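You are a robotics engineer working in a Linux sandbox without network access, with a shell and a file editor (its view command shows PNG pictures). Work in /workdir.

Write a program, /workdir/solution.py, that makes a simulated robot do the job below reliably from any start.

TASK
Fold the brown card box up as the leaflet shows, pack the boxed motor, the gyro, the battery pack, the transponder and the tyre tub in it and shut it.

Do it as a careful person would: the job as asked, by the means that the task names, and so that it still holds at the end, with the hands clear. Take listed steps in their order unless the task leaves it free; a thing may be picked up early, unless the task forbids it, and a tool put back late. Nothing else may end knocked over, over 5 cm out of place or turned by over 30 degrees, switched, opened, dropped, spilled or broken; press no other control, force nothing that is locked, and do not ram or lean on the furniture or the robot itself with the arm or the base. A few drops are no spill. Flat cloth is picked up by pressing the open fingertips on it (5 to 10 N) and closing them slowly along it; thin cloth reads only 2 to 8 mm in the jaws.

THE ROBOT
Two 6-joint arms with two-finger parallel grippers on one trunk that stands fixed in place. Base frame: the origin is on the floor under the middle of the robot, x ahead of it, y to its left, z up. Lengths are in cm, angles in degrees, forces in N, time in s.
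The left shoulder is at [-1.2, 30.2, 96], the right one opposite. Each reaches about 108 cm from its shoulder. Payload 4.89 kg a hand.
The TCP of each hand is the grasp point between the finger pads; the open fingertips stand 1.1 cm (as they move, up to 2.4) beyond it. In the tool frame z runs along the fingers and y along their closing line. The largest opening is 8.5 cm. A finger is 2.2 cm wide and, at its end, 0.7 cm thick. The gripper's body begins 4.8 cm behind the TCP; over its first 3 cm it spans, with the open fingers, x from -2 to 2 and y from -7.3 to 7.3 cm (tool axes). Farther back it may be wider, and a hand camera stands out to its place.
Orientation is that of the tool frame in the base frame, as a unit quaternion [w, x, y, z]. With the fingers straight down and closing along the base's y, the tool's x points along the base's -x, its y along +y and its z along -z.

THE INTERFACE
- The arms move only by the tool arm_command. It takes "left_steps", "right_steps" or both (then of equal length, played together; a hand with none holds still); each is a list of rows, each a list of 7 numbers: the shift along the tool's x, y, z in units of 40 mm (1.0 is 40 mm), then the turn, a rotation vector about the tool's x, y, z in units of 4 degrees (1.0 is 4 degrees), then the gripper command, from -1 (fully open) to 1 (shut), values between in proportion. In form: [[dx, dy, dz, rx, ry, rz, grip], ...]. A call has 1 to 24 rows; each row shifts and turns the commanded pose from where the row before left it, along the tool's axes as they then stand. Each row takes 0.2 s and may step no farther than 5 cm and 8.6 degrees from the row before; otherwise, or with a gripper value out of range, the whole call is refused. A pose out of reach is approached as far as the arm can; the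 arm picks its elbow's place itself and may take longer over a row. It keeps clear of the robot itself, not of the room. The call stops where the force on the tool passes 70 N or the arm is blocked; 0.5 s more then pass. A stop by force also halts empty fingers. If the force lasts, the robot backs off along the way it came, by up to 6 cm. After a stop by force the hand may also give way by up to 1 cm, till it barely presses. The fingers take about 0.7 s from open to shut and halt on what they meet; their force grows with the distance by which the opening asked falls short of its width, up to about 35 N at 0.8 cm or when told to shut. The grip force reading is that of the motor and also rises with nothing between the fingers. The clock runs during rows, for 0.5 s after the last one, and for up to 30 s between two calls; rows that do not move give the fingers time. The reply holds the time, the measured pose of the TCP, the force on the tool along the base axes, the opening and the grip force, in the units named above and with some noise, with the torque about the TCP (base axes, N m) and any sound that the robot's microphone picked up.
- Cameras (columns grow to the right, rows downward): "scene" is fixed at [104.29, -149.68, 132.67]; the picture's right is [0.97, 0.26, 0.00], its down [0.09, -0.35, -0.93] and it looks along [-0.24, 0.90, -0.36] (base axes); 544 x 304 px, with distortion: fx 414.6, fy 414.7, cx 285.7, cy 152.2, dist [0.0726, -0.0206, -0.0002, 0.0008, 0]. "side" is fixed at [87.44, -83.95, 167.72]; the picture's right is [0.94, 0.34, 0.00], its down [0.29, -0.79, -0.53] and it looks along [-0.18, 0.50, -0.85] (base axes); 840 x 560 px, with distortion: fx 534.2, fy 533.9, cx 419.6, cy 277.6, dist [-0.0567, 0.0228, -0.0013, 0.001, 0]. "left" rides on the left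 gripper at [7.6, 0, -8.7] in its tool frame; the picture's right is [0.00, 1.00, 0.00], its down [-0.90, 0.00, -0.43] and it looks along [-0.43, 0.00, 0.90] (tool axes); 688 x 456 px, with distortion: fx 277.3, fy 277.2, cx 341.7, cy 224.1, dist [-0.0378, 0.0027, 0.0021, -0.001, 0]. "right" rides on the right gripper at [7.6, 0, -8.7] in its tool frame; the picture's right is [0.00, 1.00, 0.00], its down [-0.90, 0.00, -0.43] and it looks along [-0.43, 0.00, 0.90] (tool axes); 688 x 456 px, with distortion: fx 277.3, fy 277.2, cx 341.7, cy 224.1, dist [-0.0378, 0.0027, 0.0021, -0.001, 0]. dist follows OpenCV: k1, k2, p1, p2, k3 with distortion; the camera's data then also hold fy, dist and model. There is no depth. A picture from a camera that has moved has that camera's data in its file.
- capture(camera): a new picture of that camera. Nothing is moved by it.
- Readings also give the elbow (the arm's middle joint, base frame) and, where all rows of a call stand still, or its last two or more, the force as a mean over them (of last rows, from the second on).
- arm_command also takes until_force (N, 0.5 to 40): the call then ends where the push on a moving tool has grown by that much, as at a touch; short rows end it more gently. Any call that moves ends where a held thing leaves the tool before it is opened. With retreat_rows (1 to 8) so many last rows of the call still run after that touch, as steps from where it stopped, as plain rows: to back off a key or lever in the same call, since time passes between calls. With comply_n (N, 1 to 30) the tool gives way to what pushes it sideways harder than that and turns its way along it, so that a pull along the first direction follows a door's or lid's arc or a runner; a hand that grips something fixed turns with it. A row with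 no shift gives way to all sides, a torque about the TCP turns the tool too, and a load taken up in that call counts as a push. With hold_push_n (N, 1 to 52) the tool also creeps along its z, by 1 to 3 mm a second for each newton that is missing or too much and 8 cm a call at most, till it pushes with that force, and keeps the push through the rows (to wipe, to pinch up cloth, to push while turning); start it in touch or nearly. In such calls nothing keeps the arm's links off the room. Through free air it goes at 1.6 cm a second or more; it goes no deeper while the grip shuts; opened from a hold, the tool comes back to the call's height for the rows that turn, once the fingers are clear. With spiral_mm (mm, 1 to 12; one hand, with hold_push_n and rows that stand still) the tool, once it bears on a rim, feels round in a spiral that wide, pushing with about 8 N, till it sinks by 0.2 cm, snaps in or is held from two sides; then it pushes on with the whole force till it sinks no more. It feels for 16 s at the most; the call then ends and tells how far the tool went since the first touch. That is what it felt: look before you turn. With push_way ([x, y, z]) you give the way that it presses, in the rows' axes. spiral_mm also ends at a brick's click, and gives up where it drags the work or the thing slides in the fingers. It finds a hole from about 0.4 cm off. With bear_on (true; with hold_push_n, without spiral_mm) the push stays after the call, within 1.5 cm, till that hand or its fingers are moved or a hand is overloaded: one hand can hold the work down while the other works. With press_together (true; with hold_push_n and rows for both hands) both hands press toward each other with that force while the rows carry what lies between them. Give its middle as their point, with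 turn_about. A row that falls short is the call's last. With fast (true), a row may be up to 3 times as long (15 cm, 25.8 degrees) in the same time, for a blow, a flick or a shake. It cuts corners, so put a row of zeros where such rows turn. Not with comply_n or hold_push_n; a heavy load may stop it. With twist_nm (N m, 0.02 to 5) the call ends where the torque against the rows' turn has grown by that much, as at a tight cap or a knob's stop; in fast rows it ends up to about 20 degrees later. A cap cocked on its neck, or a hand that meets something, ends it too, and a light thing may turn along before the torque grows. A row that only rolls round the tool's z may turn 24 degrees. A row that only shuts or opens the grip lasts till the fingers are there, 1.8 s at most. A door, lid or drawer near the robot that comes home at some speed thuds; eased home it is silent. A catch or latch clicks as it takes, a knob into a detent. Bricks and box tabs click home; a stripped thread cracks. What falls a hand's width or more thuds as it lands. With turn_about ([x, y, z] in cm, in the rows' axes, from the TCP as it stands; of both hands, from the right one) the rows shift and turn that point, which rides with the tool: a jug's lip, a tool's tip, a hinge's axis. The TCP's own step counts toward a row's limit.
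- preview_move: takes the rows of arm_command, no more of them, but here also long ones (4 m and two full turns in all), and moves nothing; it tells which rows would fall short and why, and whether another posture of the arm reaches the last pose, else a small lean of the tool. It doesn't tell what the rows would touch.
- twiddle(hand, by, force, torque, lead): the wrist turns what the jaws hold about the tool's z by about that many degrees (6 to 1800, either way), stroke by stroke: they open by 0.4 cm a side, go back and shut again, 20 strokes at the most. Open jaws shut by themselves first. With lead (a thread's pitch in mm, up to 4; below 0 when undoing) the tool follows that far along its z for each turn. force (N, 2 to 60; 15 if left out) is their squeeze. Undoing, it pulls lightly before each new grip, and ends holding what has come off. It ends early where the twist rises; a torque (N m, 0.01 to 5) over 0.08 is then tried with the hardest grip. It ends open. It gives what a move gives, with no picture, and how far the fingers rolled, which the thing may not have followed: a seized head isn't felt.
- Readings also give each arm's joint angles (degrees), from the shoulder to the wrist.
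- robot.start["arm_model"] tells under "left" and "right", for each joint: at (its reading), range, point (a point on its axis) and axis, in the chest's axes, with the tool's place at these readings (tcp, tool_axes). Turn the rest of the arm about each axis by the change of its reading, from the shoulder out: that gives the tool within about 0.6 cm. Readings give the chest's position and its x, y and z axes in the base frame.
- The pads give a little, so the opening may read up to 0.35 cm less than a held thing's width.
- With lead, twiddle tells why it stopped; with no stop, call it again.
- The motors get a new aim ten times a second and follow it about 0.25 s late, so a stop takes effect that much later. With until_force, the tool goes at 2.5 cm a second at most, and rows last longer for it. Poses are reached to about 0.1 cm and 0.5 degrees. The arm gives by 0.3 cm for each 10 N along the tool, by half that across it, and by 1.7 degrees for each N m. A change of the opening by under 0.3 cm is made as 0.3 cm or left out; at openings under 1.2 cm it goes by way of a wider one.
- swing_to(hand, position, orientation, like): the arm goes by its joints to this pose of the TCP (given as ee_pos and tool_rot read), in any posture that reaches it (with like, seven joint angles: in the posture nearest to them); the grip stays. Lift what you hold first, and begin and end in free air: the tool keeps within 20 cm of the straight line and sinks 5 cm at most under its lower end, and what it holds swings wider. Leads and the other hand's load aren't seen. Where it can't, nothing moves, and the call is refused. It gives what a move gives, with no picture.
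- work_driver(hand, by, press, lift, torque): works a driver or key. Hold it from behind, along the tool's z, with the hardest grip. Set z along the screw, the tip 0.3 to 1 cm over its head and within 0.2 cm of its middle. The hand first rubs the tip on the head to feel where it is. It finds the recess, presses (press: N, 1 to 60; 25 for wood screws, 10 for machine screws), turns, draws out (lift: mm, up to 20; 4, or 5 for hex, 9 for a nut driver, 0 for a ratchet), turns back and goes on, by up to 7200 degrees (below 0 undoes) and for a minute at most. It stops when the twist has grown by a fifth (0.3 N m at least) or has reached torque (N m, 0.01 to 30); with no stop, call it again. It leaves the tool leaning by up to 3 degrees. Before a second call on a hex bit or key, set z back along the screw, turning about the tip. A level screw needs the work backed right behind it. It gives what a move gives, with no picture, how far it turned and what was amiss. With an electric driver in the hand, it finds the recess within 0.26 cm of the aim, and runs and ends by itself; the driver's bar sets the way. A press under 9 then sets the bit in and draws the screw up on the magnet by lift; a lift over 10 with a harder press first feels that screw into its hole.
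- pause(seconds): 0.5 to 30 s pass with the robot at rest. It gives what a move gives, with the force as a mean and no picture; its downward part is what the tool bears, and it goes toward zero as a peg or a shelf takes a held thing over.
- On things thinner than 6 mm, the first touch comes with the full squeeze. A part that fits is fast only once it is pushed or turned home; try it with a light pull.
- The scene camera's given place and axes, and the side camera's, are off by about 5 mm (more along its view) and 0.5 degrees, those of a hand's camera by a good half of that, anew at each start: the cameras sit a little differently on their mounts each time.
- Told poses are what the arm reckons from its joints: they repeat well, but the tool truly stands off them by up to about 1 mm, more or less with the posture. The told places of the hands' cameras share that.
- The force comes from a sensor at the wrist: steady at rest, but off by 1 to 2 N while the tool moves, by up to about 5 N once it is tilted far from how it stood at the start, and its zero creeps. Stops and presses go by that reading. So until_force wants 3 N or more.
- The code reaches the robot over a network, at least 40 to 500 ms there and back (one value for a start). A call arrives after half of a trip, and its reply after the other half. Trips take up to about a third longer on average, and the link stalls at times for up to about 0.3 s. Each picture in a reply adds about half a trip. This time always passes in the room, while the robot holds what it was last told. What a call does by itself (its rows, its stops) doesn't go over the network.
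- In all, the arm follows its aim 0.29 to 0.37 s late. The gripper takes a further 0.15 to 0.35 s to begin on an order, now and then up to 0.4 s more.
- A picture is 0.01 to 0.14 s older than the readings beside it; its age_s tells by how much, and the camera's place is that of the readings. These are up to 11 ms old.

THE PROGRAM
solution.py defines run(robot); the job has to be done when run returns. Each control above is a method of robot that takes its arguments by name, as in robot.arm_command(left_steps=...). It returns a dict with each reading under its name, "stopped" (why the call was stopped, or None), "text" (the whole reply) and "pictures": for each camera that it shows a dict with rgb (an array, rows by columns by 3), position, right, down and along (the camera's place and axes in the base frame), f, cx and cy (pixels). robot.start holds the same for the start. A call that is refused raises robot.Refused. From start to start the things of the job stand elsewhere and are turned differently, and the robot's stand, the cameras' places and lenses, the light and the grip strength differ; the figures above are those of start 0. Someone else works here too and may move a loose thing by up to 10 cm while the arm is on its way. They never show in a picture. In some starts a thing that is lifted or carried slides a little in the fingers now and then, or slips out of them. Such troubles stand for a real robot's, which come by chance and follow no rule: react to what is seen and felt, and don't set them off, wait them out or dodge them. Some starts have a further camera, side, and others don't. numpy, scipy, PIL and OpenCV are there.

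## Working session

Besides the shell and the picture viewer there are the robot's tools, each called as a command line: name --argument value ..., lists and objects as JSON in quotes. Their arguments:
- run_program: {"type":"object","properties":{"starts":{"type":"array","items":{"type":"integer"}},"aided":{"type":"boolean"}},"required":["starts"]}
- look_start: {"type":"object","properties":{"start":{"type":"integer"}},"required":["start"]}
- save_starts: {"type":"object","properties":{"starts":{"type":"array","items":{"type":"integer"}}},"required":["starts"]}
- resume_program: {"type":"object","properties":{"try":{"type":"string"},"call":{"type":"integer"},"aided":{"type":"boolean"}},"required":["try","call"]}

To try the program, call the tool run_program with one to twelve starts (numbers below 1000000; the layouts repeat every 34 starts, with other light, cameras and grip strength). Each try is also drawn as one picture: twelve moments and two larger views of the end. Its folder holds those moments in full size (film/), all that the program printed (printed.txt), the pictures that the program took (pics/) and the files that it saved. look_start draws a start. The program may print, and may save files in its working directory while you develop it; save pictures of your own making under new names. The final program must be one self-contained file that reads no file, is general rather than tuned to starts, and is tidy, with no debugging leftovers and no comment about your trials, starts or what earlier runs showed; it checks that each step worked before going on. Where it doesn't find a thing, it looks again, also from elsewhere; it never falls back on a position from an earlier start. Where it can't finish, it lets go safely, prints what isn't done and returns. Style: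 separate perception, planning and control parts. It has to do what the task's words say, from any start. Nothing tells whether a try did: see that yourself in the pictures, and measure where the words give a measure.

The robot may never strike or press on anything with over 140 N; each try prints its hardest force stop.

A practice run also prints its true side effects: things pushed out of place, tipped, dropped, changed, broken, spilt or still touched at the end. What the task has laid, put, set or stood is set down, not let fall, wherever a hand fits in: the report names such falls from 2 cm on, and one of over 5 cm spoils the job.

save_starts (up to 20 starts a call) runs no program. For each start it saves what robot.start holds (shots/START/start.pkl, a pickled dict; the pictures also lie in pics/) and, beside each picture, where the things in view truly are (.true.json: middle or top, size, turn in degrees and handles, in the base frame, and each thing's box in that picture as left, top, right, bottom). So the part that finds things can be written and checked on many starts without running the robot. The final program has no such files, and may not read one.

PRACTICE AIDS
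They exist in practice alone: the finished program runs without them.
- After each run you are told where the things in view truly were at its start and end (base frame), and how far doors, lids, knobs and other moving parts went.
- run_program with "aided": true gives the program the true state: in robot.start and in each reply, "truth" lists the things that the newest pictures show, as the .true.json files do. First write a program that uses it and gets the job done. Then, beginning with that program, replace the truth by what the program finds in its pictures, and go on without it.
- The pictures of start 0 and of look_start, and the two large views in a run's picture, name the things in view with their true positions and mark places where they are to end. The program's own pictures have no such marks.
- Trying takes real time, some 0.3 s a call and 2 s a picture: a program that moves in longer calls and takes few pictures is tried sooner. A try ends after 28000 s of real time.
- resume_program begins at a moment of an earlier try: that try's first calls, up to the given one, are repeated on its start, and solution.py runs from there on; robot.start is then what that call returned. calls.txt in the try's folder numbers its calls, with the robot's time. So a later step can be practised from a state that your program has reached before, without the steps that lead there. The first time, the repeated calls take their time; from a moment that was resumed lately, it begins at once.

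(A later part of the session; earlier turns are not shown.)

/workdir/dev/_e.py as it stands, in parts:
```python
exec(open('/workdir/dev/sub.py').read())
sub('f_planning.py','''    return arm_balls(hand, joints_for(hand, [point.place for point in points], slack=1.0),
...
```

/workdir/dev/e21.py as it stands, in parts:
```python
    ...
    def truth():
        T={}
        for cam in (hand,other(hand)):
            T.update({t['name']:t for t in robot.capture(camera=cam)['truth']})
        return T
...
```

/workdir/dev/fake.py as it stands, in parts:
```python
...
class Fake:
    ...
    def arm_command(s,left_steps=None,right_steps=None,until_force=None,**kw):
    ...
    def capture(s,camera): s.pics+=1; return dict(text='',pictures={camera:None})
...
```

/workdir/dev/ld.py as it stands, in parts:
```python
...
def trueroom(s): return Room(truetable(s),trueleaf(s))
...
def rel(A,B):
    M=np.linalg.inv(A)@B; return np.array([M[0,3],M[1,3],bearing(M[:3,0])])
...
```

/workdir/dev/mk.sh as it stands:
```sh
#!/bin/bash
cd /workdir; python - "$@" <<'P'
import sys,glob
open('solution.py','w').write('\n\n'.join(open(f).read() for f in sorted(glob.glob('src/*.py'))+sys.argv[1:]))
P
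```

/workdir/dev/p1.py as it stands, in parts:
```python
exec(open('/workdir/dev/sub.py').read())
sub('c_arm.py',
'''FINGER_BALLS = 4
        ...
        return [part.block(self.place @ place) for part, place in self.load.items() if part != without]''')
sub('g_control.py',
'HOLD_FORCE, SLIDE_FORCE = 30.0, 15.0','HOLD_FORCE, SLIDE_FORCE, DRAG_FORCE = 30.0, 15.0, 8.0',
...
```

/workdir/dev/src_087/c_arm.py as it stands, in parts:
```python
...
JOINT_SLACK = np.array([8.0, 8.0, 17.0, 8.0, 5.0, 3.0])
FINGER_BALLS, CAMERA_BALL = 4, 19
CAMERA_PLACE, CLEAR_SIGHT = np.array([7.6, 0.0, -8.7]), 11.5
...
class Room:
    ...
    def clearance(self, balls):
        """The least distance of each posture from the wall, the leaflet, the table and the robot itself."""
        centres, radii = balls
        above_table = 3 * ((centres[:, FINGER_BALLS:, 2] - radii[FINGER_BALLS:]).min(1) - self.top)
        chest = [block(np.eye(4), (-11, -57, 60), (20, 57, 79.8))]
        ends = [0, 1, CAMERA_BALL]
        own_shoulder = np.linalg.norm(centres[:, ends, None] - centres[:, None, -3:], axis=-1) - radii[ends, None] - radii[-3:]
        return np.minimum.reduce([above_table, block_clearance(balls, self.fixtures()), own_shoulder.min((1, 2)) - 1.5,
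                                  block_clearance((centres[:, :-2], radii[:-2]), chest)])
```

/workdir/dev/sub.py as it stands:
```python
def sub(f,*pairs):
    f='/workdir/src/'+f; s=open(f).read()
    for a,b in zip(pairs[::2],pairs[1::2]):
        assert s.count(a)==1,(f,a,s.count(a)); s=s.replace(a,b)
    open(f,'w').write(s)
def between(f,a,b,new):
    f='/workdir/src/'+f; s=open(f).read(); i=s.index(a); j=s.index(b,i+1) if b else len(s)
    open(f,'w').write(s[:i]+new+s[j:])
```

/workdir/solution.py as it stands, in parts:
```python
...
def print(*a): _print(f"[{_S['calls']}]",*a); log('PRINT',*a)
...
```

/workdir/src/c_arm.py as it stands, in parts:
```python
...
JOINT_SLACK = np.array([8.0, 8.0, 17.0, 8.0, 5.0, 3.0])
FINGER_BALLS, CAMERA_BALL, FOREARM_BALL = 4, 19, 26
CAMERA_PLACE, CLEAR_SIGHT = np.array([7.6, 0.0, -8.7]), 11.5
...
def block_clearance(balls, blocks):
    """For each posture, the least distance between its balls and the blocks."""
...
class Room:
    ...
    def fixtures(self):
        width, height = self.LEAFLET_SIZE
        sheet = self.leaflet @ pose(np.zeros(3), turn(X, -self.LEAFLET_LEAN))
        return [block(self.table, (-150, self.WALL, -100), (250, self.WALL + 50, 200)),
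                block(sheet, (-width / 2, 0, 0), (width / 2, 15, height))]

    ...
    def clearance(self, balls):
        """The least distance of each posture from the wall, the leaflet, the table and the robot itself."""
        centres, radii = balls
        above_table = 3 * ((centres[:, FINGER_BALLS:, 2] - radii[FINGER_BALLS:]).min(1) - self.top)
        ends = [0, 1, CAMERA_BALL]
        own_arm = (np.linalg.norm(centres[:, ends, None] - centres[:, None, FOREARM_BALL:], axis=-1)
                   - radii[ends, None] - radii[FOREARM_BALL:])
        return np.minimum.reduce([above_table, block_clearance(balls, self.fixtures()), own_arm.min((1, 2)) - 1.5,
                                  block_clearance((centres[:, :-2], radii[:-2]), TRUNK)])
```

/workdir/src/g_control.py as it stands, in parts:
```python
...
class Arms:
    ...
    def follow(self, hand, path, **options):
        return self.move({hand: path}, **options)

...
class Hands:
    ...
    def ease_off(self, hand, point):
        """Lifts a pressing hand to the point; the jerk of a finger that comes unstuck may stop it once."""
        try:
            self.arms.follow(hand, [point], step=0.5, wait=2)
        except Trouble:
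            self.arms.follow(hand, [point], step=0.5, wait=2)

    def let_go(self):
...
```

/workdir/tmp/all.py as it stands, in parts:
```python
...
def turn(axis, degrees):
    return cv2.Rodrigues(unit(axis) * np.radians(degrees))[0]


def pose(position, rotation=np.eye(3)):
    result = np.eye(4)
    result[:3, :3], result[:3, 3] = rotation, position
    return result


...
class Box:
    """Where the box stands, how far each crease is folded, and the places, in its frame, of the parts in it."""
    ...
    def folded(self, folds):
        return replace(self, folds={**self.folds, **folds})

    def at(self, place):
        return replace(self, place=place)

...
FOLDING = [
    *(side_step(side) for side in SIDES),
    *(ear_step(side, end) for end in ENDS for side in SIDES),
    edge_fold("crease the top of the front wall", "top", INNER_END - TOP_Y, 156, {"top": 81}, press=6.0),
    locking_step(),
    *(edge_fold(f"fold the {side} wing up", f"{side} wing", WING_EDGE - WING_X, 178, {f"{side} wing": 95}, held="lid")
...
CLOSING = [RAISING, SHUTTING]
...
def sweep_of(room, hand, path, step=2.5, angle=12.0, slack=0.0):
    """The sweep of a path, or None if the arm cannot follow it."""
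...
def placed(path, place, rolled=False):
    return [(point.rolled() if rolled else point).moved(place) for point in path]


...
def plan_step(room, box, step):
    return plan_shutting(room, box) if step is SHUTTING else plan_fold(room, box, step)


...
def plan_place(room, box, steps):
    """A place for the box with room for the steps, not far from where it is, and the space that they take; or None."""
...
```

```bash
cd /workdir; sed -n 545,551p runs/097_start436/calls.txt; ls runs/097_start436; cat > tmp/probe.py <<'P'
import numpy as np
from scipy.spatial.transform import Rotation
def run(robot):
    s=robot.start
    w,x,y,z=s['left_tool_rot']; R=Rotation.from_quat([x,y,z,w]).as_matrix()
    print(s['left_ee_pos'],s['left_force'],s['left_width'],s['right_force'],s['right_width'])
    for i in range(12):
        d=R.T@np.array([0,0,0.12])/4
        r=robot.arm_command(left_steps=[[*d,0,0,0,1.0]])
        print(i,r['left_ee_pos'],r['left_force'],r['left_torque'],r['left_width'],r['right_force'],r['stopped'])
    robot.capture(camera='left'); robot.capture(camera='right')
P
cp tmp/probe.py solution.py
```

```text
545 1553.0 s arm_command
546 1558.8 s arm_command
547 1564.5 s arm_command
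548 1566.4 s arm_command
549 1567.6 s arm_command
550 1569.4 s arm_command
551 1575.2 s arm_command
calls.txt
film
film.png
log.txt
pics
printed.txt
solution.py
truth.jsonl
```

resume_program --try "097_start436" --call 548 --aided true

```text
start 436: the program ran to its end; ended at 1582 s after 14 calls; force stops 0; side effects: parcel lid is still touched; picture: runs/099_start436/film.png
truly, at the start (base frame, cm): brown card box middle [76.0, 32.9, 74.1], turned 85.0 degrees; boxed motor middle [104.8, 23.6, 75.2], turned 146.0 degrees; brown card box inside top [75.8, 32.9, 74.3], turned 85.0 degrees; gyro middle [107.4, 55.1, 75.0], turned -15.0 degrees; battery pack middle [102.9, 31.3, 75.2], turned 45.0 degrees; transponder middle [45.1, 21.5, 75.0], turned 47.0 degrees; tyre tub middle [39.0, 39.7, 75.1], turned 80.0 degrees; brown card box lid flap middle [47.7, 35.2, 74.1], turned to 0.0 degrees (shut 90.0, open 0.0); brown card box right lid wing middle [57.2, 45.6, 74.1], turned to 0.0 degrees (shut 90.0, open 0.0); brown card box lid middle [56.6, 34.5, 74.1], turned to 0.0 degrees (shut 90.0, open 0.0); card box leaflet middle [70.0, 57.0, 88.5], turned 0.0 degrees; brown card box right back ear middle [67.1, 45.9, 74.1], turned to 0.0 degrees (shut 90.0, open 0.0); brown card box back wall middle [66.1, 33.7, 74.1], turned to -0.0 degrees (shut 90.0, open 0.0); brown card box left lid wing middle [55.5, 23.4, 74.1], turned to 0.0 degrees (shut 90.0, open 0.0); brown card box left back ear middle [65.1, 21.5, 74.1], turned to 0.0 degrees (shut 90.0, open 0.0); brown card box right side middle [77.0, 45.1, 74.1], turned to 0.0 degrees (shut 90.0, open 0.0)
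truly, at the end (base frame, cm): brown card box middle [59.3, 30.1, 74.1], turned 114.0 degrees; boxed motor middle [56.6, 27.3, 75.5], turned 25.0 degrees; brown card box inside top [59.1, 30.0, 74.3], turned 114.0 degrees; gyro middle [59.9, 35.0, 75.3], turned 25.0 degrees; battery pack middle [61.8, 30.1, 75.5], turned 24.0 degrees; transponder middle [54.5, 32.4, 75.3], turned 25.0 degrees; tyre tub middle [61.3, 24.4, 75.4], turned 96.0 degrees; brown card box wall top middle [65.7, 33.0, 79.3], turned to 86.3 degrees (shut 90.0, open 0.0); brown card box lid middle [57.6, 29.3, 83.4], turned to 52.7 degrees (shut 90.0, open 0.0); brown card box lid flap middle [64.5, 32.4, 86.8], turned to 55.8 degrees (shut 90.0, open 0.0); brown card box front wall middle [66.0, 33.2, 76.7], turned to 89.4 degrees (shut 90.0, open 0.0); brown card box back wall middle [52.5, 27.0, 76.7], turned to 90.6 degrees (shut 90.0, open 0.0); brown card box inner wall middle [65.4, 32.9, 76.8], turned to 92.9 degrees (shut 90.0, open 0.0); brown card box right back ear middle [50.1, 33.4, 76.7], turned to 92.1 degrees (shut 90.0, open 0.0); brown card box left back ear middle [55.8, 21.0, 76.7], turned to 93.4 degrees (shut 90.0, open 0.0); brown card box right front ear middle [62.9, 39.2, 76.7], turned to 89.6 degrees (shut 90.0, open 0.0)
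truly, parts that move: brown card box lid flap turns from 90 (shut) to 0 (open) degrees: 0 at the start, 0 to 95.5 on the way, 55.8 at the end; brown card box right lid wing turns from 90 (shut) to 0 (open) degrees: 0 at the start, 0 to 166.3 on the way, 95.9 at the end; brown card box lid turns from 90 (shut) to 0 (open) degrees: 0 at the start, -0.6 to 52.9 on the way, 52.7 at the end; brown card box right back ear turns from 90 (shut) to 0 (open) degrees: 0 at the start, -43.4 to 163.8 on the way, 92.1 at the end; brown card box back wall turns from 90 (shut) to 0 (open) degrees: -0 at the start, -0.2 to 90.6 on the way, 90.6 at the end; brown card box left lid wing turns from 90 (shut) to 0 (open) degrees: 0 at the start, 0 to 167.2 on the way, 96.1 at the end; brown card box left back ear turns from 90 (shut) to 0 (open) degrees: 0 at the start, -38.3 to 165.2 on the way, 93.4 at the end; brown card box right side turns from 90 (shut) to 0 (open) degrees: 0 at the start, 0 to 148.2 on the way, 89.6 at the end
[67.19, 33.69, 81.31] [4.0, 3.2, 14.4] 0.0 [-3.1, 1.3, 0.8] 8.53
0 [67.18, 33.69, 81.32] [4.9, 2.0, 11.4] [-0.1, -0.04, 0.06] 0.0 [-2.9, 1.3, 0.6] None
1 [67.17, 33.69, 81.32] [5.4, 1.8, 8.8] [-0.05, -0.07, 0.06] 0.0 [-2.9, 1.1, 0.5] None
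2 [67.11, 33.68, 81.36] [4.6, 2.0, 6.7] [-0.08, -0.06, 0.08] 0.0 [-3.1, 0.7, 0.1] None
3 [67.09, 33.67, 81.36] [3.5, 3.0, 4.6] [-0.07, -0.08, 0.06] 0.0 [-2.7, 0.3, 0.2] None
4 [66.96, 33.61, 81.4] [1.4, 2.1, 2.8] [-0.12, 0.0, 0.06] 0.0 [-2.6, 0.5, 0.5] None
5 [66.95, 33.61, 81.4] [2.5, 2.2, 0.4] [-0.11, -0.04, 0.06] 0.0 [-2.5, 0.4, 0.3] None
6 [66.9, 33.59, 81.48] [0.6, 1.2, -1.2] [-0.09, -0.01, 0.06] 0.0 [-2.6, 0.5, 0.3] None
7 [66.89, 33.59, 81.59] [-1.0, 0.5, -2.7] [-0.1, -0.01, 0.07] 0.0 [-2.1, 1.0, 0.8] None
8 [66.89, 33.58, 81.7] [-1.3, 0.4, -2.5] [-0.08, -0.08, 0.07] 0.0 [-1.8, 0.9, 0.8] None
9 [66.91, 33.58, 81.82] [-1.4, 0.3, -2.7] [-0.08, -0.05, 0.07] 0.0 [-1.6, 1.0, 0.8] None
10 [66.9, 33.58, 81.91] [-1.1, 0.5, -3.0] [-0.12, 0.01, 0.06] 0.0 [-1.8, 0.7, 0.9] None
11 [66.9, 33.56, 82.03] [-0.4, 0.2, -2.9] [-0.07, 0.08, 0.03] 0.0 [-2.1, 0.7, 0.8] None
```

```bash
cd /workdir; cat > tmp/probe.py <<'P'
import numpy as np
from scipy.spatial.transform import Rotation
def run(robot):
    s=robot.start
    w,x,y,z=s['left_tool_rot']; R=Rotation.from_quat([x,y,z,w]).as_matrix()
    d=R.T@np.array([0,0,0.45])/4
    r=robot.arm_command(left_steps=[[*d,0,0,0,1.0]]*3+[[0,0,0,0,0,0,1.0]]*2)
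    print(r['text'][:1500])
P
cp tmp/probe.py solution.py
```

```text
(no output)
```

resume_program --try "097_start436" --call 548

```text
start 436: the program ran to its end; ended at 1568 s after 1 calls; force stops 1, the hardest at 70 N; side effects: parcel roll is still touched; parcel lid is still touched; picture: runs/100_start436/film.png
truly, at the start (base frame, cm): brown card box middle [76.0, 32.9, 74.1], turned 85.0 degrees; boxed motor middle [104.8, 23.6, 75.2], turned 146.0 degrees; brown card box inside top [75.8, 32.9, 74.3], turned 85.0 degrees; gyro middle [107.4, 55.1, 75.0], turned -15.0 degrees; battery pack middle [102.9, 31.3, 75.2], turned 45.0 degrees; transponder middle [45.1, 21.5, 75.0], turned 47.0 degrees; tyre tub middle [39.0, 39.7, 75.1], turned 80.0 degrees; brown card box lid flap middle [47.7, 35.2, 74.1], turned to 0.0 degrees (shut 90.0, open 0.0); brown card box right lid wing middle [57.2, 45.6, 74.1], turned to 0.0 degrees (shut 90.0, open 0.0); brown card box lid middle [56.6, 34.5, 74.1], turned to 0.0 degrees (shut 90.0, open 0.0); card box leaflet middle [70.0, 57.0, 88.5], turned 0.0 degrees; brown card box right back ear middle [67.1, 45.9, 74.1], turned to 0.0 degrees (shut 90.0, open 0.0); brown card box back wall middle [66.1, 33.7, 74.1], turned to -0.0 degrees (shut 90.0, open 0.0); brown card box left lid wing middle [55.5, 23.4, 74.1], turned to 0.0 degrees (shut 90.0, open 0.0); brown card box left back ear middle [65.1, 21.5, 74.1], turned to 0.0 degrees (shut 90.0, open 0.0); brown card box right side middle [77.0, 45.1, 74.1], turned to 0.0 degrees (shut 90.0, open 0.0)
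truly, at the end (base frame, cm): brown card box middle [59.4, 30.1, 74.1], turned 114.0 degrees; boxed motor middle [56.7, 27.4, 75.5], turned 24.0 degrees; brown card box inside top [59.2, 30.1, 74.3], turned 114.0 degrees; gyro middle [60.0, 35.0, 75.3], turned 25.0 degrees; battery pack middle [61.9, 30.1, 75.5], turned 24.0 degrees; transponder middle [54.6, 32.5, 75.3], turned 25.0 degrees; tyre tub middle [61.4, 24.4, 75.4], turned 96.0 degrees; brown card box wall top middle [65.8, 33.0, 79.3], turned to 86.5 degrees (shut 90.0, open 0.0); brown card box lid middle [57.6, 29.3, 83.5], turned to 51.7 degrees (shut 90.0, open 0.0); brown card box front wall middle [66.1, 33.2, 76.7], turned to 89.5 degrees (shut 90.0, open 0.0); brown card box inner wall middle [65.5, 32.9, 76.8], turned to 92.7 degrees (shut 90.0, open 0.0); brown card box back wall middle [52.6, 27.1, 76.7], turned to 90.6 degrees (shut 90.0, open 0.0); brown card box lid flap middle [64.4, 32.4, 87.0], turned to 55.8 degrees (shut 90.0, open 0.0); brown card box right back ear middle [50.2, 33.5, 76.7], turned to 92.1 degrees (shut 90.0, open 0.0); brown card box left back ear middle [55.9, 21.1, 76.7], turned to 93.4 degrees (shut 90.0, open 0.0); brown card box right lid wing middle [55.2, 38.1, 82.2], turned to 95.9 degrees (shut 90.0, open 0.0)
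truly, parts that move: brown card box lid flap turns from 90 (shut) to 0 (open) degrees: 0 at the start, 0 to 55.8 on the way, 55.8 at the end; brown card box right lid wing turns from 90 (shut) to 0 (open) degrees: 0 at the start, 0 to 95.9 on the way, 95.9 at the end; brown card box lid turns from 90 (shut) to 0 (open) degrees: 0 at the start, 0 to 51.8 on the way, 51.7 at the end; brown card box right back ear turns from 90 (shut) to 0 (open) degrees: 0 at the start, 0 to 92.1 on the way, 92.1 at the end; brown card box back wall turns from 90 (shut) to 0 (open) degrees: -0 at the start, -0 to 90.6 on the way, 90.6 at the end; brown card box left lid wing turns from 90 (shut) to 0 (open) degrees: 0 at the start, 0 to 0 on the way, 0 at the end; brown card box left back ear turns from 90 (shut) to 0 (open) degrees: 0 at the start, 0 to 93.5 on the way, 93.4 at the end; brown card box right side turns from 90 (shut) to 0 (open) degrees: 0 at the start, 0 to 0 on the way, 0 at the end
clock: 1567.6
left_ee_pos: [67.12, 33.7, 81.44]
left_tool_rot: [0.045, 0.954, 0.206, -0.212]
left_force: [-0.3, 0.6, -1.2]
left_torque: [-0.05, -0.11, 0.04]
left_width: 0.0
left_grasp_force: 25.6
left_joint angles: [-7.6, 39.8, 0.0, 83.0, 98.7, 83.1, -164.7]
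left_elbow: [32.99, 44.89, 128.71]
right_ee_pos: [54.39, 27.88, 81.9]
right_tool_rot: [-0.3, 0.786, -0.507, 0.189]
right_force: [-2.4, 0.9, 0.7]
right_torque: [-0.13, -0.29, -0.15]
right_width: 8.53
right_grasp_force: 0.2
right_joint angles: [51.0, 53.9, 0.0, 80.1, 172.5, 106.9, -69.3]
right_elbow: [27.09, -14.91, 121.01]
left joints allow a turn about the tool's z of: [10.0, -340.0]
chest position: [-0.02, -0.02, 96.0]
chest axes: [[1.0, 0.0, 0.0002], [0.0, 1.0, 0.0001], [-0.0002, -0.0001, 1.0]]
stops so far: 1, the hardest at 70 N
stopped in row 3 (left hand): the force on the tool passed its limit at 70 N (the readings are from after the stop); the commanded pose is now the measured one
```

```bash
cd /workdir; cat > tmp/probe.py <<'P'
import numpy as np
from scipy.spatial.transform import Rotation
def run(robot):
    s=robot.start
    w,x,y,z=s['left_tool_rot']; R=Rotation.from_quat([x,y,z,w]).as_matrix()
    d=R.T@np.array([0,0,0.15])/4
    r=robot.arm_command(left_steps=[[*d,0,0,0,1.0]]*9+[[0,0,0,0,0,0,1.0]]*2)
    print(r['left_ee_pos'],r['stopped'])
P
cp tmp/probe.py solution.py
```

```text
(no output)
```

resume_program --try "097_start436" --call 548

```text
start 436: the program ran to its end; ended at 1570 s after 1 calls; force stops 0; side effects: parcel lid is still touched; picture: runs/101_start436/film.png
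truly, at the start (base frame, cm): brown card box middle [76.0, 32.9, 74.1], turned 85.0 degrees; boxed motor middle [104.8, 23.6, 75.2], turned 146.0 degrees; brown card box inside top [75.8, 32.9, 74.3], turned 85.0 degrees; gyro middle [107.4, 55.1, 75.0], turned -15.0 degrees; battery pack middle [102.9, 31.3, 75.2], turned 45.0 degrees; transponder middle [45.1, 21.5, 75.0], turned 47.0 degrees; tyre tub middle [39.0, 39.7, 75.1], turned 80.0 degrees; brown card box lid flap middle [47.7, 35.2, 74.1], turned to 0.0 degrees (shut 90.0, open 0.0); brown card box right lid wing middle [57.2, 45.6, 74.1], turned to 0.0 degrees (shut 90.0, open 0.0); brown card box lid middle [56.6, 34.5, 74.1], turned to 0.0 degrees (shut 90.0, open 0.0); card box leaflet middle [70.0, 57.0, 88.5], turned 0.0 degrees; brown card box right back ear middle [67.1, 45.9, 74.1], turned to 0.0 degrees (shut 90.0, open 0.0); brown card box back wall middle [66.1, 33.7, 74.1], turned to -0.0 degrees (shut 90.0, open 0.0); brown card box left lid wing middle [55.5, 23.4, 74.1], turned to 0.0 degrees (shut 90.0, open 0.0); brown card box left back ear middle [65.1, 21.5, 74.1], turned to 0.0 degrees (shut 90.0, open 0.0); brown card box right side middle [77.0, 45.1, 74.1], turned to 0.0 degrees (shut 90.0, open 0.0)
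truly, at the end (base frame, cm): brown card box middle [59.3, 30.1, 74.1], turned 114.0 degrees; boxed motor middle [56.7, 27.4, 75.5], turned 25.0 degrees; brown card box inside top [59.2, 30.1, 74.3], turned 114.0 degrees; gyro middle [60.0, 35.0, 75.3], turned 25.0 degrees; battery pack middle [61.9, 30.2, 75.5], turned 24.0 degrees; transponder middle [54.6, 32.5, 75.3], turned 25.0 degrees; tyre tub middle [61.4, 24.4, 75.4], turned 96.0 degrees; brown card box wall top middle [65.8, 33.0, 79.3], turned to 86.6 degrees (shut 90.0, open 0.0); brown card box lid middle [57.7, 29.4, 83.4], turned to 52.3 degrees (shut 90.0, open 0.0); brown card box front wall middle [66.1, 33.2, 76.7], turned to 89.4 degrees (shut 90.0, open 0.0); brown card box inner wall middle [65.5, 32.9, 76.8], turned to 92.5 degrees (shut 90.0, open 0.0); brown card box back wall middle [52.6, 27.1, 76.7], turned to 90.6 degrees (shut 90.0, open 0.0); brown card box lid flap middle [64.5, 32.4, 86.9], turned to 55.8 degrees (shut 90.0, open 0.0); brown card box right back ear middle [50.2, 33.5, 76.7], turned to 92.1 degrees (shut 90.0, open 0.0); brown card box left back ear middle [55.9, 21.1, 76.7], turned to 93.4 degrees (shut 90.0, open 0.0); brown card box right lid wing middle [55.3, 38.2, 82.1], turned to 95.9 degrees (shut 90.0, open 0.0)
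truly, parts that move: brown card box lid flap turns from 90 (shut) to 0 (open) degrees: 0 at the start, 0 to 55.8 on the way, 55.8 at the end; brown card box right lid wing turns from 90 (shut) to 0 (open) degrees: 0 at the start, 0 to 95.9 on the way, 95.9 at the end; brown card box lid turns from 90 (shut) to 0 (open) degrees: 0 at the start, 0 to 52.3 on the way, 52.3 at the end; brown card box right back ear turns from 90 (shut) to 0 (open) degrees: 0 at the start, 0 to 92.1 on the way, 92.1 at the end; brown card box back wall turns from 90 (shut) to 0 (open) degrees: -0 at the start, -0 to 90.6 on the way, 90.6 at the end; brown card box left lid wing turns from 90 (shut) to 0 (open) degrees: 0 at the start, 0 to 0 on the way, 0 at the end; brown card box left back ear turns from 90 (shut) to 0 (open) degrees: 0 at the start, 0 to 93.5 on the way, 93.4 at the end; brown card box right side turns from 90 (shut) to 0 (open) degrees: 0 at the start, 0 to 0 on the way, 0 at the end
[66.91, 33.59, 82.01] None
```

```bash
cd /workdir; python - <<'P'
exec(open('/workdir/dev/sub.py').read())
sub('g_control.py', '''        """Lifts a pressing hand to the point; the jerk of a finger that comes unstuck may stop it once."""
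        try:
            self.arms.follow(hand, [point], step=0.5, wait=2)
        except Trouble:
            self.arms.follow(hand, [point], step=0.5, wait=2)
''', '''        """Lifts a pressing hand slowly to the point; the jerk of a finger that comes unstuck may stop it once."""
        try:
            self.arms.follow(hand, [point], step=0.15, wait=2)
        except Trouble:
            self.arms.follow(hand, [point], step=0.15, wait=2)
''')
P
dev/mk.sh dev/w.py; sleep 200; cat tmp/all2.txt | wc -l; wc -l tmp/f0.txt tmp/f1.txt
```

```text
38
  17 tmp/f0.txt
  17 tmp/f1.txt
  34 total
```

```bash
cd /workdir; cat src/d_perception.py | sed -n 1,260p
```

```text
# ======================================================================================
# Perception
# ======================================================================================

PALE_WARMTH, CARD_WARMTH = 0.18, 0.41
CARD_COLOUR = 0.44 + 0.26j


class Picture:
    """A camera's picture.

    mount is what the camera stands off the place that the robot tells, and usual_warmth how the table
    has looked to it, if that is known.
    """

    def __init__(self, camera, shot, mount=np.eye(4), usual_warmth=None):
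        self.camera, self.rgb, self.usual_warmth = camera, np.asarray(shot["rgb"], np.float32), usual_warmth
        axes = Rotation.from_matrix(np.column_stack([shot["right"], shot["down"], shot["along"]])).as_matrix()
        self.told = pose(shot["position"], axes)
        self.place = self.told @ mount
        self.lens = np.array([[shot["f"], 0, shot["cx"]], [0, shot.get("fy", shot["f"]), shot["cy"]], [0, 0, 1]])
        self.distortion = np.array(shot.get("dist", np.zeros(5)), float)
        self.tone = np.log(cv2.GaussianBlur(self.rgb, (0, 0), 0.8) + 6)
        red, green, blue = np.moveaxis(self.tone, -1, 0)
        self.warmth = 2 * red - green - blue
        self.lit, self.burnt = self.tone.max(-1) > np.log(75), self.tone.max(-1) > np.log(250)

    @property
    def eye(self):
        return self.place[:3, 3]

    def project(self, points, place=None):
        """The pixels of points in the base frame; NaN for those far outside the view."""
        place = self.place if place is None else place
        x, y, depth = np.moveaxis((points - place[:3, 3]) @ place[:3, :3], -1, 0)
        depth = np.where((depth > 1) & (x * x + y * y < 5 * depth * depth), depth, np.nan)
        x, y = x / depth, y / depth
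        k1, k2, p1, p2, k3 = self.distortion
        square = x * x + y * y
        scale = 1 + square * (k1 + square * (k2 + square * k3)) + 2 * (p1 * y + p2 * x)
        return np.stack([x * scale + p2 * square, y * scale + p1 * square], -1) * self.lens.diagonal()[:2] + self.lens[:2, 2]

    def on_level(self, pixels, height):
        """Where the rays through pixels meet the level plane at this height."""
        flat = cv2.undistortPoints(np.float64(pixels).reshape(-1, 1, 2), self.lens, self.distortion)[:, 0]
        rays = np.column_stack([flat, np.ones(len(flat))]) @ self.place[:3, :3].T
        return self.eye + rays * ((height - self.eye[2]) / np.minimum(rays[:, 2:], -1e-3))

    def over_table(self, room, height=0.0):
        """Which pixels look at the table top, and not at the leaflet."""
        rows, columns = self.lit.shape
        grid = np.stack(np.meshgrid(np.arange(2, columns, 4), np.arange(2, rows, 4)), -1)
        points = self.on_level(grid, room.top + height)
        sheet = hidden(self.eye, points, room.fixtures()[1:])
        mask = ((room.inside(points) > 0.5) & ~sheet).reshape(grid.shape[:2])
        return cv2.resize(np.uint8(mask), (columns, rows), interpolation=cv2.INTER_NEAREST) > 0

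    def table_warmth(self, region):
        """The table's warmth, from the two humps that it and the card make among the region's pixels."""
        bins = np.arange(-0.6, 1.4, 0.01)
        counts = np.histogram(self.warmth[region & self.lit], bins)[0] + 1e-3
        humps = np.sqrt(np.convolve(counts, cv2.getGaussianKernel(31, 4)[:, 0], "same"))
        pairs = humps + np.roll(humps, -round(CARD_WARMTH * 100))
        expected, spread = (PALE_WARMTH, 0.7) if self.usual_warmth is None else (self.usual_warmth, 0.25)
        return bins[np.argmax(pairs * np.exp(-((bins[:-1] - expected) / spread) ** 2))]

    def colour(self, room):
        """Each pixel's colour against the table's, as a complex number: its angle is the hue, its size the vividness."""
        region = self.over_table(room)
        plain = region & self.lit & (np.abs(self.warmth - self.table_warmth(region)) < 0.08)
        colour = self.warmth + 1j * 3 ** 0.5 * (self.tone[..., 1] - self.tone[..., 2])
        return colour - colour[plain].mean() if plain.sum() > 200 else colour * 0

    def cool(self, room):
        """Which pixels are too cool in colour to be card."""
        return self.lit & (self.warmth < self.table_warmth(self.over_table(room)) + 0.05)

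    def cardness(self, room):
        """1 where the card lies before the table, -1 on the bare table (less in deep shade), 0 where it cannot be told."""
        region = self.over_table(room) & self.lit
        share = (self.warmth - self.table_warmth(region)) / CARD_WARMTH
        green, plain = self.tone[..., 1], region & (np.abs(share) < 0.2)
        shaded = green < (np.percentile(green[plain], 70) if plain.any() else 0) + np.log(0.62)
        return np.float32(np.clip(4 * share - 2, np.where(shaded, -0.7, -1), 1) * (region & (share > -1) & (share < 2.6)))


def usual_warmths(pictures, room):
    """How warm the table looks to each camera, from pictures that show both it and the card."""
    return {camera: np.median([picture.table_warmth(picture.over_table(room)) for picture in pictures if picture.camera == camera])
            for camera in {picture.camera for picture in pictures}}


def sample(image, pixels):
    """The image's values at pixels; NaN outside it."""
    flat = np.float32(np.nan_to_num(pixels, nan=-9)).reshape(-1, 2)
    padded = np.resize(flat, (len(flat) // 1000 + 1, 1000, 2))
    values = cv2.remap(np.float32(image), padded, None, cv2.INTER_LINEAR, borderValue=(np.nan,) * 4)
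    return values.reshape(-1, *image.shape[2:])[:len(flat)].reshape(*pixels.shape[:-1], *image.shape[2:])


def hidden(eye, points, blocks, short=0.0):
    """Which points lie behind one of the blocks, by more than short, when seen from eye."""
    result = np.zeros(len(points), bool)
    ends = 1 - short / np.linalg.norm(points - eye, axis=1)
    for place, half in blocks:
        start, rays = (eye - place[:3, 3]) @ place[:3, :3], (points - eye) @ place[:3, :3] + 1e-12
        first, second = (-half - start) / rays, (half - start) / rays
        enters, leaves = np.minimum(first, second).max(1), np.maximum(first, second).min(1)
        result |= (enters < leaves) & (enters > 0) & (enters < ends)
    return result


def across(picture, points, directions):
    """The pixels of points on edges, and the picture's directions across these edges."""
    pixels = picture.project(points)
    along = picture.project(points + 0.1 * directions) - pixels
    return pixels, along[..., ::-1] * (1, -1) / (np.linalg.norm(along, axis=-1, keepdims=True) + 1e-9)


def contrast(picture, points, directions):
    """How plainly an edge runs through each point, from 0 to 1; NaN where the point is not in sight."""
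    pixels, normals = across(picture, points, directions)
    tones = sample(picture.tone, pixels[..., None, :] + np.arange(-2.5, 3)[:, None] * normals[..., None, :])
    steps = np.abs(tones[..., 2:, :] - tones[..., :-2, :]).max((-1, -2))
    return np.where(tones.max((-1, -2)) > np.log(60), np.tanh(steps / 0.25), np.nan)


def nearest_drop(image, pixels, normals, reach):
    """Along each normal, where the image falls off most steeply, and by how much."""
    offsets = np.arange(-reach - 2, reach + 2.1, 0.5)
    values = sample(image, pixels[:, None] + offsets[:, None] * normals[:, None])
    drops = np.nan_to_num(values[:, :-6] - values[:, 6:])
    weights = np.maximum(drops - 0.6 * drops.max(1, keepdims=True), 0)
    weights *= np.abs(np.arange(drops.shape[1]) - drops.argmax(1)[:, None]) <= 4
    found = weights @ offsets[3:-3] / (weights.sum(1) + 1e-9)
    return pixels + found[:, None] * normals, drops.max(1)


def best_place(place, points, scores, spans, steps):
    """Of the places on a grid of shifts and turns about place, that where the points score best."""
    along, aside, angles = (np.linspace(-span, span, 1 + 2 * round(span / step)) for span, step in zip(spans, steps))
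    shifts = np.array(list(itertools.product(along, aside, [0])))
    best = (-np.inf, None)
    for angle in angles:
        found = scores(carry(place, shifts.reshape(-1, *[1] * (points.ndim - 1), 3) + points @ turn(Z, angle).T))
        if found.max() > best[0]:
            best = (found.max(), (*shifts[found.argmax(), :2], angle))
    return moved_on_table(place, best[1])


# ---- the table and the leaflet ---------------------------------------------------------

def paleness(picture):
    return picture.tone[..., 1] - 0.8 * picture.warmth


def find_table(pictures):
    """The table's frame, from the pale rectangle of its size that stands out best in a view from above."""
    span = np.arange(-160.0, 161.0)
    points = np.stack([*np.meshgrid(span, span), np.full((len(span),) * 2, TABLE_HEIGHT)], -1)
    rims = np.zeros(points.shape[:2])
    for picture in pictures:
        pixels = picture.project(points)
        seen = np.where(sample(picture.lit, pixels) > 0.9, sample(paleness(picture), pixels), np.nan)
        slopes = np.nan_to_num(np.gradient(seen))
        slopes /= np.linalg.norm(slopes, axis=0) + 0.1
        rims -= np.gradient(slopes[0], axis=0) + np.gradient(slopes[1], axis=1)
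    best = (-np.inf, None)
    for angle in np.arange(-180.0, 180.0):
        turned = cv2.warpAffine(rims, cv2.getRotationMatrix2D((160, 160), angle, 1), rims.shape)
        scores = cv2.boxFilter(turned, -1, (int(Room.LENGTH), int(Room.DEPTH)), anchor=(0, 0))[160:210, 80:220]
        row, column = np.unravel_index(scores.argmax(), scores.shape)
        if scores.max() > best[0]:
            best = (scores.max(), pose(TABLE_HEIGHT * Z, turn(Z, angle)) @ pose((column - 80.5, row - 0.5, 0)))
    return refine_table(pictures, best[1])


def refine_table(pictures, table):
    """Fits the table's front edge and ends as the cameras above the table top show them."""
    corners = [(0, 0, 0), (Room.LENGTH, 0, 0), (Room.LENGTH, Room.DEPTH, 0), (0, Room.DEPTH, 0)]
    rim, directions = border(corners, 1.0)
    outward = np.cross(directions, Z)
    for reach in (14, 6, 3):
        marks = []
        for picture in pictures:
            behind = ((carry(np.linalg.inv(table), picture.eye) - rim) * outward).sum(1) < 0
            used = behind & (outward[:, 1] < 0.5) & (outward[:, 0] < 0.5)
            pixels, normals = across(picture, carry(table, rim[used]), directions[used] @ table[:3, :3].T)
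            found, drops = nearest_drop(paleness(picture), pixels, -normals, reach)
            fine = (drops > 0.2) & (sample(picture.lit, found - 3 * normals) > 0.5)
            marks.append((picture, rim[used][fine], found[fine], normals[fine]))

        def misfit(change):
            return np.concatenate([change / 20, *(
                np.nan_to_num(((picture.project(carry(moved_on_table(table, change), points)) - found) * normals).sum(1))
                for picture, points, found, normals in marks)])

        table = moved_on_table(table, least_squares(misfit, np.zeros(3), loss="cauchy", f_scale=reach / 3).x)
    return table


def find_leaflet(pictures, table):
    """The foot of the leaflet: a sheet, whiter than the table, that leans toward the wall."""
    width, height = Room.LEAFLET_SIZE
    rim, directions = border([(-width / 2, 0, 0), (width / 2, 0, 0), (width / 2, 0, height), (-width / 2, 0, height)], 1.5)
    margin = np.cross(directions, -Y)
    sheet = np.stack([rim - 0.6 * margin, rim + 0.9 * margin])[:, rim[:, 2] < 12] @ turn(X, -Room.LEAFLET_LEAN).T
    foot = table @ pose((Room.LENGTH / 2, 0.68 * Room.DEPTH, 0))
    paper = [np.where(picture.lit, np.clip(-picture.colour(Room(table, foot)).imag / 0.15, 0, 1), np.nan)
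             for picture in pictures]

    def scores(points):
        pairs = [sample(image, picture.project(points)) for picture, image in zip(pictures, paper)]
        return sum(np.nan_to_num(pair[:, 0] - pair[:, 1]).sum(1) for pair in pairs)

    for spans, steps in (((26, 8, 12), (1.3, 1.0, 3.0)), ((1.5, 1.5, 3), (0.5, 0.3, 1.0))):
        foot = best_place(foot, sheet, scores, spans, steps)
    return foot


def find_room(pictures):
    table = find_table(pictures)
    return Room(table, find_leaflet(pictures, table))


# ---- the box ---------------------------------------------------------------------------

def card_scores(pictures, images):
    """Scores rows of points by how many of them are seen on card rather than on the bare table."""
    def scores(points):
        return sum(np.nan_to_num(sample(image, picture.project(points))).sum(-1) for picture, image in zip(pictures, images))
    return scores


def outline_marks(picture, cardness, box, reach):
    """Points of the box that stand out against the table, their pixels, the ways out there, and their slack."""
    motions, covered, rims, slack = box.motions(), np.zeros(cardness.shape, np.uint8), [], []
    for name, panel in PANELS.items():
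        points, directions = panel.rim
        faces = carry(motions[name], np.stack([points - CREASE_HEIGHT * Z, points + CREASE_HEIGHT * Z]))
        pixels, normals = across(picture, faces, directions @ motions[name][:3, :3].T)
        rims.append((faces, pixels, normals[0]))
        slack += list(1 + (faces[0, :, 2] - box.place[2, 3]) * (0.1 if box.is_locked and name not in hanging_on("back") else 0.7))
        known = pixels[np.isfinite(pixels).all(-1)]
        if len(known):
            cv2.fillConvexPoly(covered, cv2.convexHull(np.int32(16 * known)), 1, shift=4)
    faces, pixels, normals = (np.concatenate(column, -2) for column in zip(*rims))
    normals *= np.sign(sample(covered, pixels.mean(0) - 5 * normals) - sample(covered, pixels.mean(0) + 5 * normals))[:, None]
    outer = np.int64(((pixels[1] - pixels[0]) * normals).sum(1) > 0), np.arange(len(normals))
    points, pixels = faces[outer], pixels[outer]
    found, _ = nearest_drop(picture.warmth, pixels, normals, reach)
    fine = ((sample(covered, pixels + 2 * normals) < 0.5) & (sample(cardness, found + 3.5 * normals) < -0.5)
            & (sample(cardness, found - 4 * normals) > 0.5))
    return carry(np.linalg.inv(box.place), points[fine]), found[fine], normals[fine], np.array(slack)[fine]


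def fit_box(pictures, images, box, doubt=1.0, mounts=None):
    """Moves the box, whose place has this doubt, till its outline lies on the pictures'.

    Returns it and how many points bear it out. With mounts, a dict by camera, the cameras' own errors are
```

```bash
cd /workdir; diff <(cut -d'|' -f1 tmp/all.txt | cut -c1-170) <(cut -d'|' -f1 tmp/all2.txt| cut -c1-170) | grep '^>' | cut -c1-175; grep -c OK tmp/f0.txt tmp/f1.txt; cat tmp/f0.txt tmp/f1.txt | grep -o "^[0-9]*\|\[[^]]*\]" | tr '\n' ' '
```

```text
> 0 tyrL0h5>15,27 Sr53,15,4 Sr51,14,6 r3 r4 r3 r4 r3 r4 r3 r4 r3 l3 l4 gyrR15h8@-1,3,1 batR15h8@4,3,1 traR0h8@4,-2,1 boxR30h8@-1,-2,-1 tyrR0h8@-6,0,1 l3 l3 OK 
> 1 traL0h5>13,21 Sr52,12,8 Sr51,11,6 r3 r4 r3 r4 r2 l3 r3 r4 r3 l3 l4 boxR15h8@4,3,-1 gyrR0h8@4,-2,-1 traR0h8@-1,3,1 batR44h5>69,15 batR0h8@-1,-2,-1 tyrR0h8@-6,0,-0 l3 l3 
> 2 traL0h5>5,33 tyrR0h5>15,39 Sr44,15,-4 Sr41,14,-6 Sr40,14,-6 r3 r4 r0 r4 l3 l2 r3 r4 r3 l3 l4 traL0h8@4,3,1 boxR0h8@4,-2,-1 batR30h8@-1,-2,-1 gyrR15h8@-1,3,1 tyrR0h8@-6,
> 3 Sr52,10,12 Sr50,8,10 r3 r4 r3 r4 r2 l3 r3 r3 r3 l4 l4 boxR0h8@4,3,-1 traR0h8@4,-2,1 batR44h8@-1,3,-1 gyrR44h5>69,17 gyrR0h8@-1,-2,-1 tyrR0h8@-6,0,2 l3 l3 OK 
> 4 boxL15h5>17,5 Sl56,15,9 Sl56,14,9 l4 tyrR15h5>9,25 boxL0h8>25,29 Sl43,12,22 Sr39,12,24 Sr38,12,24 l4 r0 l0 r2 l2 l3 l4 r3 r4 r4 Sl38,12,24 Sl52,13,29 boxL0h8@4,3,-1 gyr
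> 5 traL0h5>5,33 tyrR0h5>15,39 Sr44,14,2 Sr41,14,-3 Sr40,14,-4 r3 r4 r0 r4 l3 l2 r3 r4 r3 l3 l4 batR15h8@-1,3,-1 traL0h8@4,3,-1 boxR0h8@4,-2,1 gyrR44h8@-1,-2,-1 tyrR0h8@-6,
> 6 traL0h5>15,29 tyrL0h5>9,17 Sr51,14,6 Sr50,14,7 r3 r4 r3 r4 r2 r4 r3 r4 r3 l3 l4 boxR15h8@4,3,-1 traR0h8@4,-2,-1 gyrR30h8@-1,-2,-1 Dbatr62>77,40 Dbatr38>77,36 Dbatr32>75
> 7 traR0h5>15,39 tyrL0h5>5,33 Sr45,15,-4 Sr41,14,-4 Sr40,14,-4 r3 r4 r0 r4 l3 l2 r3 r4 r3 l3 l4 traR0h8@4,3,-1 gyrR0h8@4,-2,-1 batR44h8>59,25 batR0h8@-1,3,-1 boxR30h8@-1,-
> 8 tyrL0h5>5,5 Sr44,14,-6 Sr41,14,-8 Sr40,14,-8 r3 r4 r0 r4 l3 l2 r3 r4 r3 l3 l4 traL0h8@4,3,1 boxR0h8@4,-2,1 batR30h8@-1,3,-1 gyrR15h8@-1,-2,1 tyrL0h8@-6,1,1 l3 l3 OK 
> 9 tyrL0h5>7,9 Sr52,10,3 Sr51,8,-10 Sr50,8,-13 r3 r4 r3 r4 l3 r4 r3 r3 l3 l3 l3 gyrR0h8@4,3,1 boxR44h8@-1,3,1 batR30h8@4,-2,-1 traR0h8@-1,-2,-1 tyrR0h8@-6,1,-2 l3 l3 OK 
> 11 Sl52,14,14 Sl52,12,14 l4 tyrL15h5>75,21 Sl42,12,22 Sr39,12,24 l4 r0 Sr38,9,11 Sl38,8,9 l3 r2 l3 l3 l4 r3 Sl52,14,29 l4 r3 boxL30h8@4,3,-1 batL15h8@-1,3,-1 Dgyrl56>80,3
> 12 tyrL0h5>9,35 Sr45,15,-8 Sr41,14,-8 Sr40,14,-8 r3 r4 r0 r4 l3 l2 r3 r4 r3 l3 l4 traR0h8@4,3,-1 gyrR0h8@4,-2,-1 batR30h8@-1,-2,-1 boxR15h5>63,19 boxR0h8@-1,3,1 tyrL0h8@-
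> 13 traL0h5>11,23 Sr52,13,1 Sr50,12,-1 r3 r4 r3 r4 r3 r4 r3 r4 r3 l3 l4 batR0h8@4,3,1 boxR15h8@4,-2,1 traR0h8@-1,3,-1 gyrR44h5>71,23 gyrR0h8@-1,-2,1 tyrR0h8@-6,0,1 l3 l3 O
> 14 traL0h5>11,35 tyrL0h5>5,5 Sr45,14,-10 Sr41,14,-10 Sr40,14,-10 r3 r4 r0 r4 l3 l2 r3 r3 r3 l3 l4 traL0h8@4,3,-1 gyrR15h8@4,-2,1 batR15h8@-1,3,-1 boxR0h8@-1,-2,1 tyrL0h8@
> 16 traL0h5>5,5 tyrL0h5>15,31 Sr48,11,-9 Sr47,10,-9 r3 r4 r0 r4 l3 l3 r3 r4 l3 l3 l4 batR0h8@4,3,-1 gyrR30h8@4,-2,-1 boxR30h8@-1,-2,1 traL0h8@-1,3,-1 tyrR0h8@-6,0,1 l3 l3 
> 17 traL0h5>11,35 tyrR0h5>21,41 Sr44,14,-8 Sr41,14,-7 Sr40,14,-7 r3 r4 r0 r4 l3 l2 r3 r4 r3 l3 l4 traL0h8@4,3,1 gyrR0h8@4,-2,-1 batR15h8@-1,3,-1 boxR15h8@-1,-2,-1 tyrR0h8@
> 20 traL0h5>5,11 tyrL0h5>15,29 Sr39,13,172 Sr35,11,170 Sl34,11,170 l3 l3 l4 l3 r4 r3 l3 l3 r3 r3 r4 traL0h8@4,3,-1 Dboxr56>80,38 boxR44h8>61,25 boxR0h8@4,-2,-1 gyrR30h8@-1
> 21 traL0h5>9,35 Sr45,15,-6 Sr41,14,-6 Sr40,14,-6 r3 r4 r0 r4 l3 l2 r3 r4 r3 l3 l4 traL0h8@4,3,1 gyrR30h8@4,-2,-1 batR15h8@-1,3,1 boxR44h5>67,19 boxR0h8@-1,-2,-1 tyrR0h8@-
> 22 traL0h5>5,33 Sr43,14,-4 Sr41,14,-5 r3 r4 r0 r4 l3 l2 r3 r4 r3 l3 l4 gyrR0h8@4,3,-1 traL0h8@4,-2,-1 batR15h8@-1,3,-1 boxR44h5>63,23 boxR0h8@-1,-2,-1 tyrR0h8@-6,0,-1 l3 
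> 24 traL0h5>5,33 tyrR0h5>19,41 Sr44,15,-4 Sr41,14,-6 Sr40,14,-6 r3 r4 r0 r4 l3 l2 r3 r4 r3 l3 l4 batR0h8@4,3,1 traL0h8@4,-2,-1 boxR44h8>63,25 boxR0h8@-1,3,-1 gyrR30h5>65,2
> 25 traL0h5>17,33 Sr35,10,178 Sr33,9,177 r3 r4 l4 l3 r4 r3 l3 l4 r3 r4 r4 traL0h8@4,3,1 gyrR15h8@4,-2,1 batR15h8@-1,3,1 boxR15h8@-1,-2,1 tyrL0h8@-6,0,-0 r3 r3 OK 
> 26 Sl54,15,9 Sl54,14,9 l4 Sl53,9,9 Sl52,8,9 l4 l4 l0 r2 l2 l3 Sl49,8,9 Sl48,8,9 l3 r3 l4 r3 Sl46,14,29 boxL30h8@-1,3,1 traR30h8@4,3,-1 gyrL44h5>67,19 gyrL0h8@4,-2,-1 Dbat
> 27 traL0h5>5,33 tyrR0h5>15,39 Sr44,14,-6 Sr41,14,-8 Sr40,14,-8 r3 r4 r0 r4 l3 l2 r3 r4 r3 l3 l4 gyrR0h8@4,3,-1 traL0h8@4,-2,1 boxR30h8@-1,-2,1 batR30h8@-1,3,1 tyrR0h8@-6,
> 28 traR0h5>9,29 tyrL15h5>77,5 Sl43,15,14 Sl39,14,23 Sr38,14,25 r3 l4 r0 [the hands have no room to turn the right front ear in.] Sr38,9,12 Sl38,8,10 l3 r2 l3 l3 l4 r3 Sl4
> 29 traR0h5>19,41 tyrL0h5>9,35 Sr44,14,-5 Sr41,14,-7 Sr40,14,-7 r3 r4 r0 r4 l3 l2 r3 r4 r3 l3 l4 traR0h8@4,3,1 boxR15h8@4,-2,-1 batR56h13>61,25 batR0h8@-1,3,1 gyrR30h8@-1,
> 30 traL0h5>5,5 tyrR0h5>13,37 Sr45,14,-11 Sr41,14,-11 Sr40,14,-11 r3 r4 r0 r4 l3 l2 r3 r3 l3 l3 l4 traL0h8@4,3,-1 batR15h8@4,-2,1 boxR0h8@-1,3,-1 gyrR44h8@-1,-2,1 tyrR0h8@
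> 31 Sr51,15,4 Sr50,14,6 r3 r4 r3 r4 r2 r4 r3 r4 r3 l3 l4 boxR0h8@4,3,-1 traR0h13@4,-2,-1 gyrR56h5>69,23 gyrR0h8@-1,3,-1 batR15h5>73,15 batR0h8@-1,-2,-1 tyrR0h8@-6,0,-1 l3 
> 32 traL0h5>11,35 tyrR0h5>21,41 Sr45,14,-9 Sr41,14,-8 Sr40,14,-8 r3 r4 r0 r4 l3 l2 r3 r4 r3 l3 l4 traL0h8@4,3,-1 boxR0h8@4,-2,1 gyrR15h8@-1,3,-1 batR44h5>67,21 batR0h8@-1,
> 33 tyrL0h5>11,35 Sr44,14,2 Sr41,14,-3 Sr40,14,-4 r3 r4 r0 r4 l3 l2 r3 r4 r3 l3 l4 traR0h8@4,3,-1 boxR0h8@4,-2,-1 gyrR30h8@-1,3,1 batR44h8@-1,-2,1 tyrL0h8@-6,0,-0 l3 l3 OK
> real	18m20.694s
> user	29m35.305s
> sys	1m6.076s
tmp/f0.txt:15
tmp/f1.txt:17
0 2 4 [Mishap: no hand can take the battery pack.] [Stopped: no success in 8 tries. Not done: pack the battery pack; raise the lid; shut the b] 6 [Mishap: the battery pack does not lie as it seemed to.] 8 10 12 14 16 18 20 22 24 26 28 [Mishap: the hands have no room to turn the right front ear in.] [Mishap: no hand can take the gyro.] [Stopped: no success in 8 tries. Not done: pack the gyro; raise the lid; shut the box.] 30 32 1 3 5 7 9 11 13 15 17 19 21 23 25 27 29 31 33 
```

```bash
cd /workdir; python - <<'P'
exec(open('/workdir/dev/sub.py').read())
sub('c_arm.py', """        own_arm = (np.linalg.norm(centres[:, ends, None] - centres[:, None, FOREARM_BALL:], axis=-1)
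                   - radii[ends, None] - radii[FOREARM_BALL:])
        return np.minimum.reduce([above_table, block_clearance(balls, self.fixtures()), own_arm.min((1, 2)) - 1.5,
""", """        own_shoulder = np.linalg.norm(centres[:, ends, None] - centres[:, None, -3:], axis=-1) - radii[ends, None] - radii[-3:]
        return np.minimum.reduce([above_table, block_clearance(balls, self.fixtures()), own_shoulder.min((1, 2)) - 1.5,
""",
"FINGER_BALLS, CAMERA_BALL, FOREARM_BALL = 4, 19, 26", "FINGER_BALLS, CAMERA_BALL = 4, 19")
P
cat > tmp/ck5.py <<'P'
exec(open('/workdir/dev/ld.py').read())
import sys
for st in eval(sys.argv[1]):
    room=trueroom(st); t=truth(st); b=t['brown card box']; box=Box(pose([*b['centre'][:2],74],turn(Z,b['yaw'])))
    steps=[*FOLDING,*CLOSING]
    r=plan_place(room,box,steps) or plan_place(room,box,steps[:-1])
    if not r: print(st,'none'); continue
    box=box.at(r[0]); out=[]
    for s in steps:
        team=plan_step(room,box,s)
        if team:
            c,ra=sweep_of(room,team.hand,placed(s.path,box.place,team.rolled)).balls
            D=np.linalg.norm(c[:,[0,1,19],None]-c[:,None,26:-3],axis=-1)-ra[[0,1,19],None]-ra[26:-3]
            k=np.unravel_index(D.argmin(),D.shape)
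            out.append(f"{D.min():.1f}({k[1]},{k[2]+26})")
        box=box.folded(s.result)
    print(st,np.round(rel(room.table,r[0])),' '.join(out))
P
python tmp/ck5.py "[2,4,20]" & python tmp/ck5.py "[0,11,9]"; wait
```

```text
0 [50. 13. 91.] 22.0(2,26) 20.0(2,26) 14.5(2,26) 13.1(2,26) 14.4(2,26) 13.6(2,26) 26.0(2,26) 25.8(2,26) 20.1(2,26) 15.2(2,26) 24.2(2,26) 22.8(2,26) 23.1(2,26)
2 [44. 14. 94.] 21.9(2,26) 20.2(2,26) 14.5(2,26) 13.3(2,26) 16.2(2,26) 23.1(2,26) 14.1(2,26) 26.0(2,26) 19.8(2,26) 15.7(2,26) 24.5(2,26) 23.4(2,26) 22.6(2,26)Traceback (most recent call last):
  File "/workdir/tmp/ck5.py", line 4, in <module>
    room=trueroom(st); t=truth(st); b=t['brown card box']; box=Box(pose([*b['centre'][:2],74],turn(Z,b['yaw'])))
  File "<string>", line 21, in trueroom
  File "<string>", line 15, in truetable
AttributeError: 'numpy.ndarray' object has no attribute 'get'
Traceback (most recent call last):
  File "/workdir/tmp/ck5.py", line 4, in <module>
    room=trueroom(st); t=truth(st); b=t['brown card box']; box=Box(pose([*b['centre'][:2],74],turn(Z,b['yaw'])))
  File "<string>", line 21, in trueroom
  File "<string>", line 15, in truetable
AttributeError: 'numpy.ndarray' object has no attribute 'get'
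```

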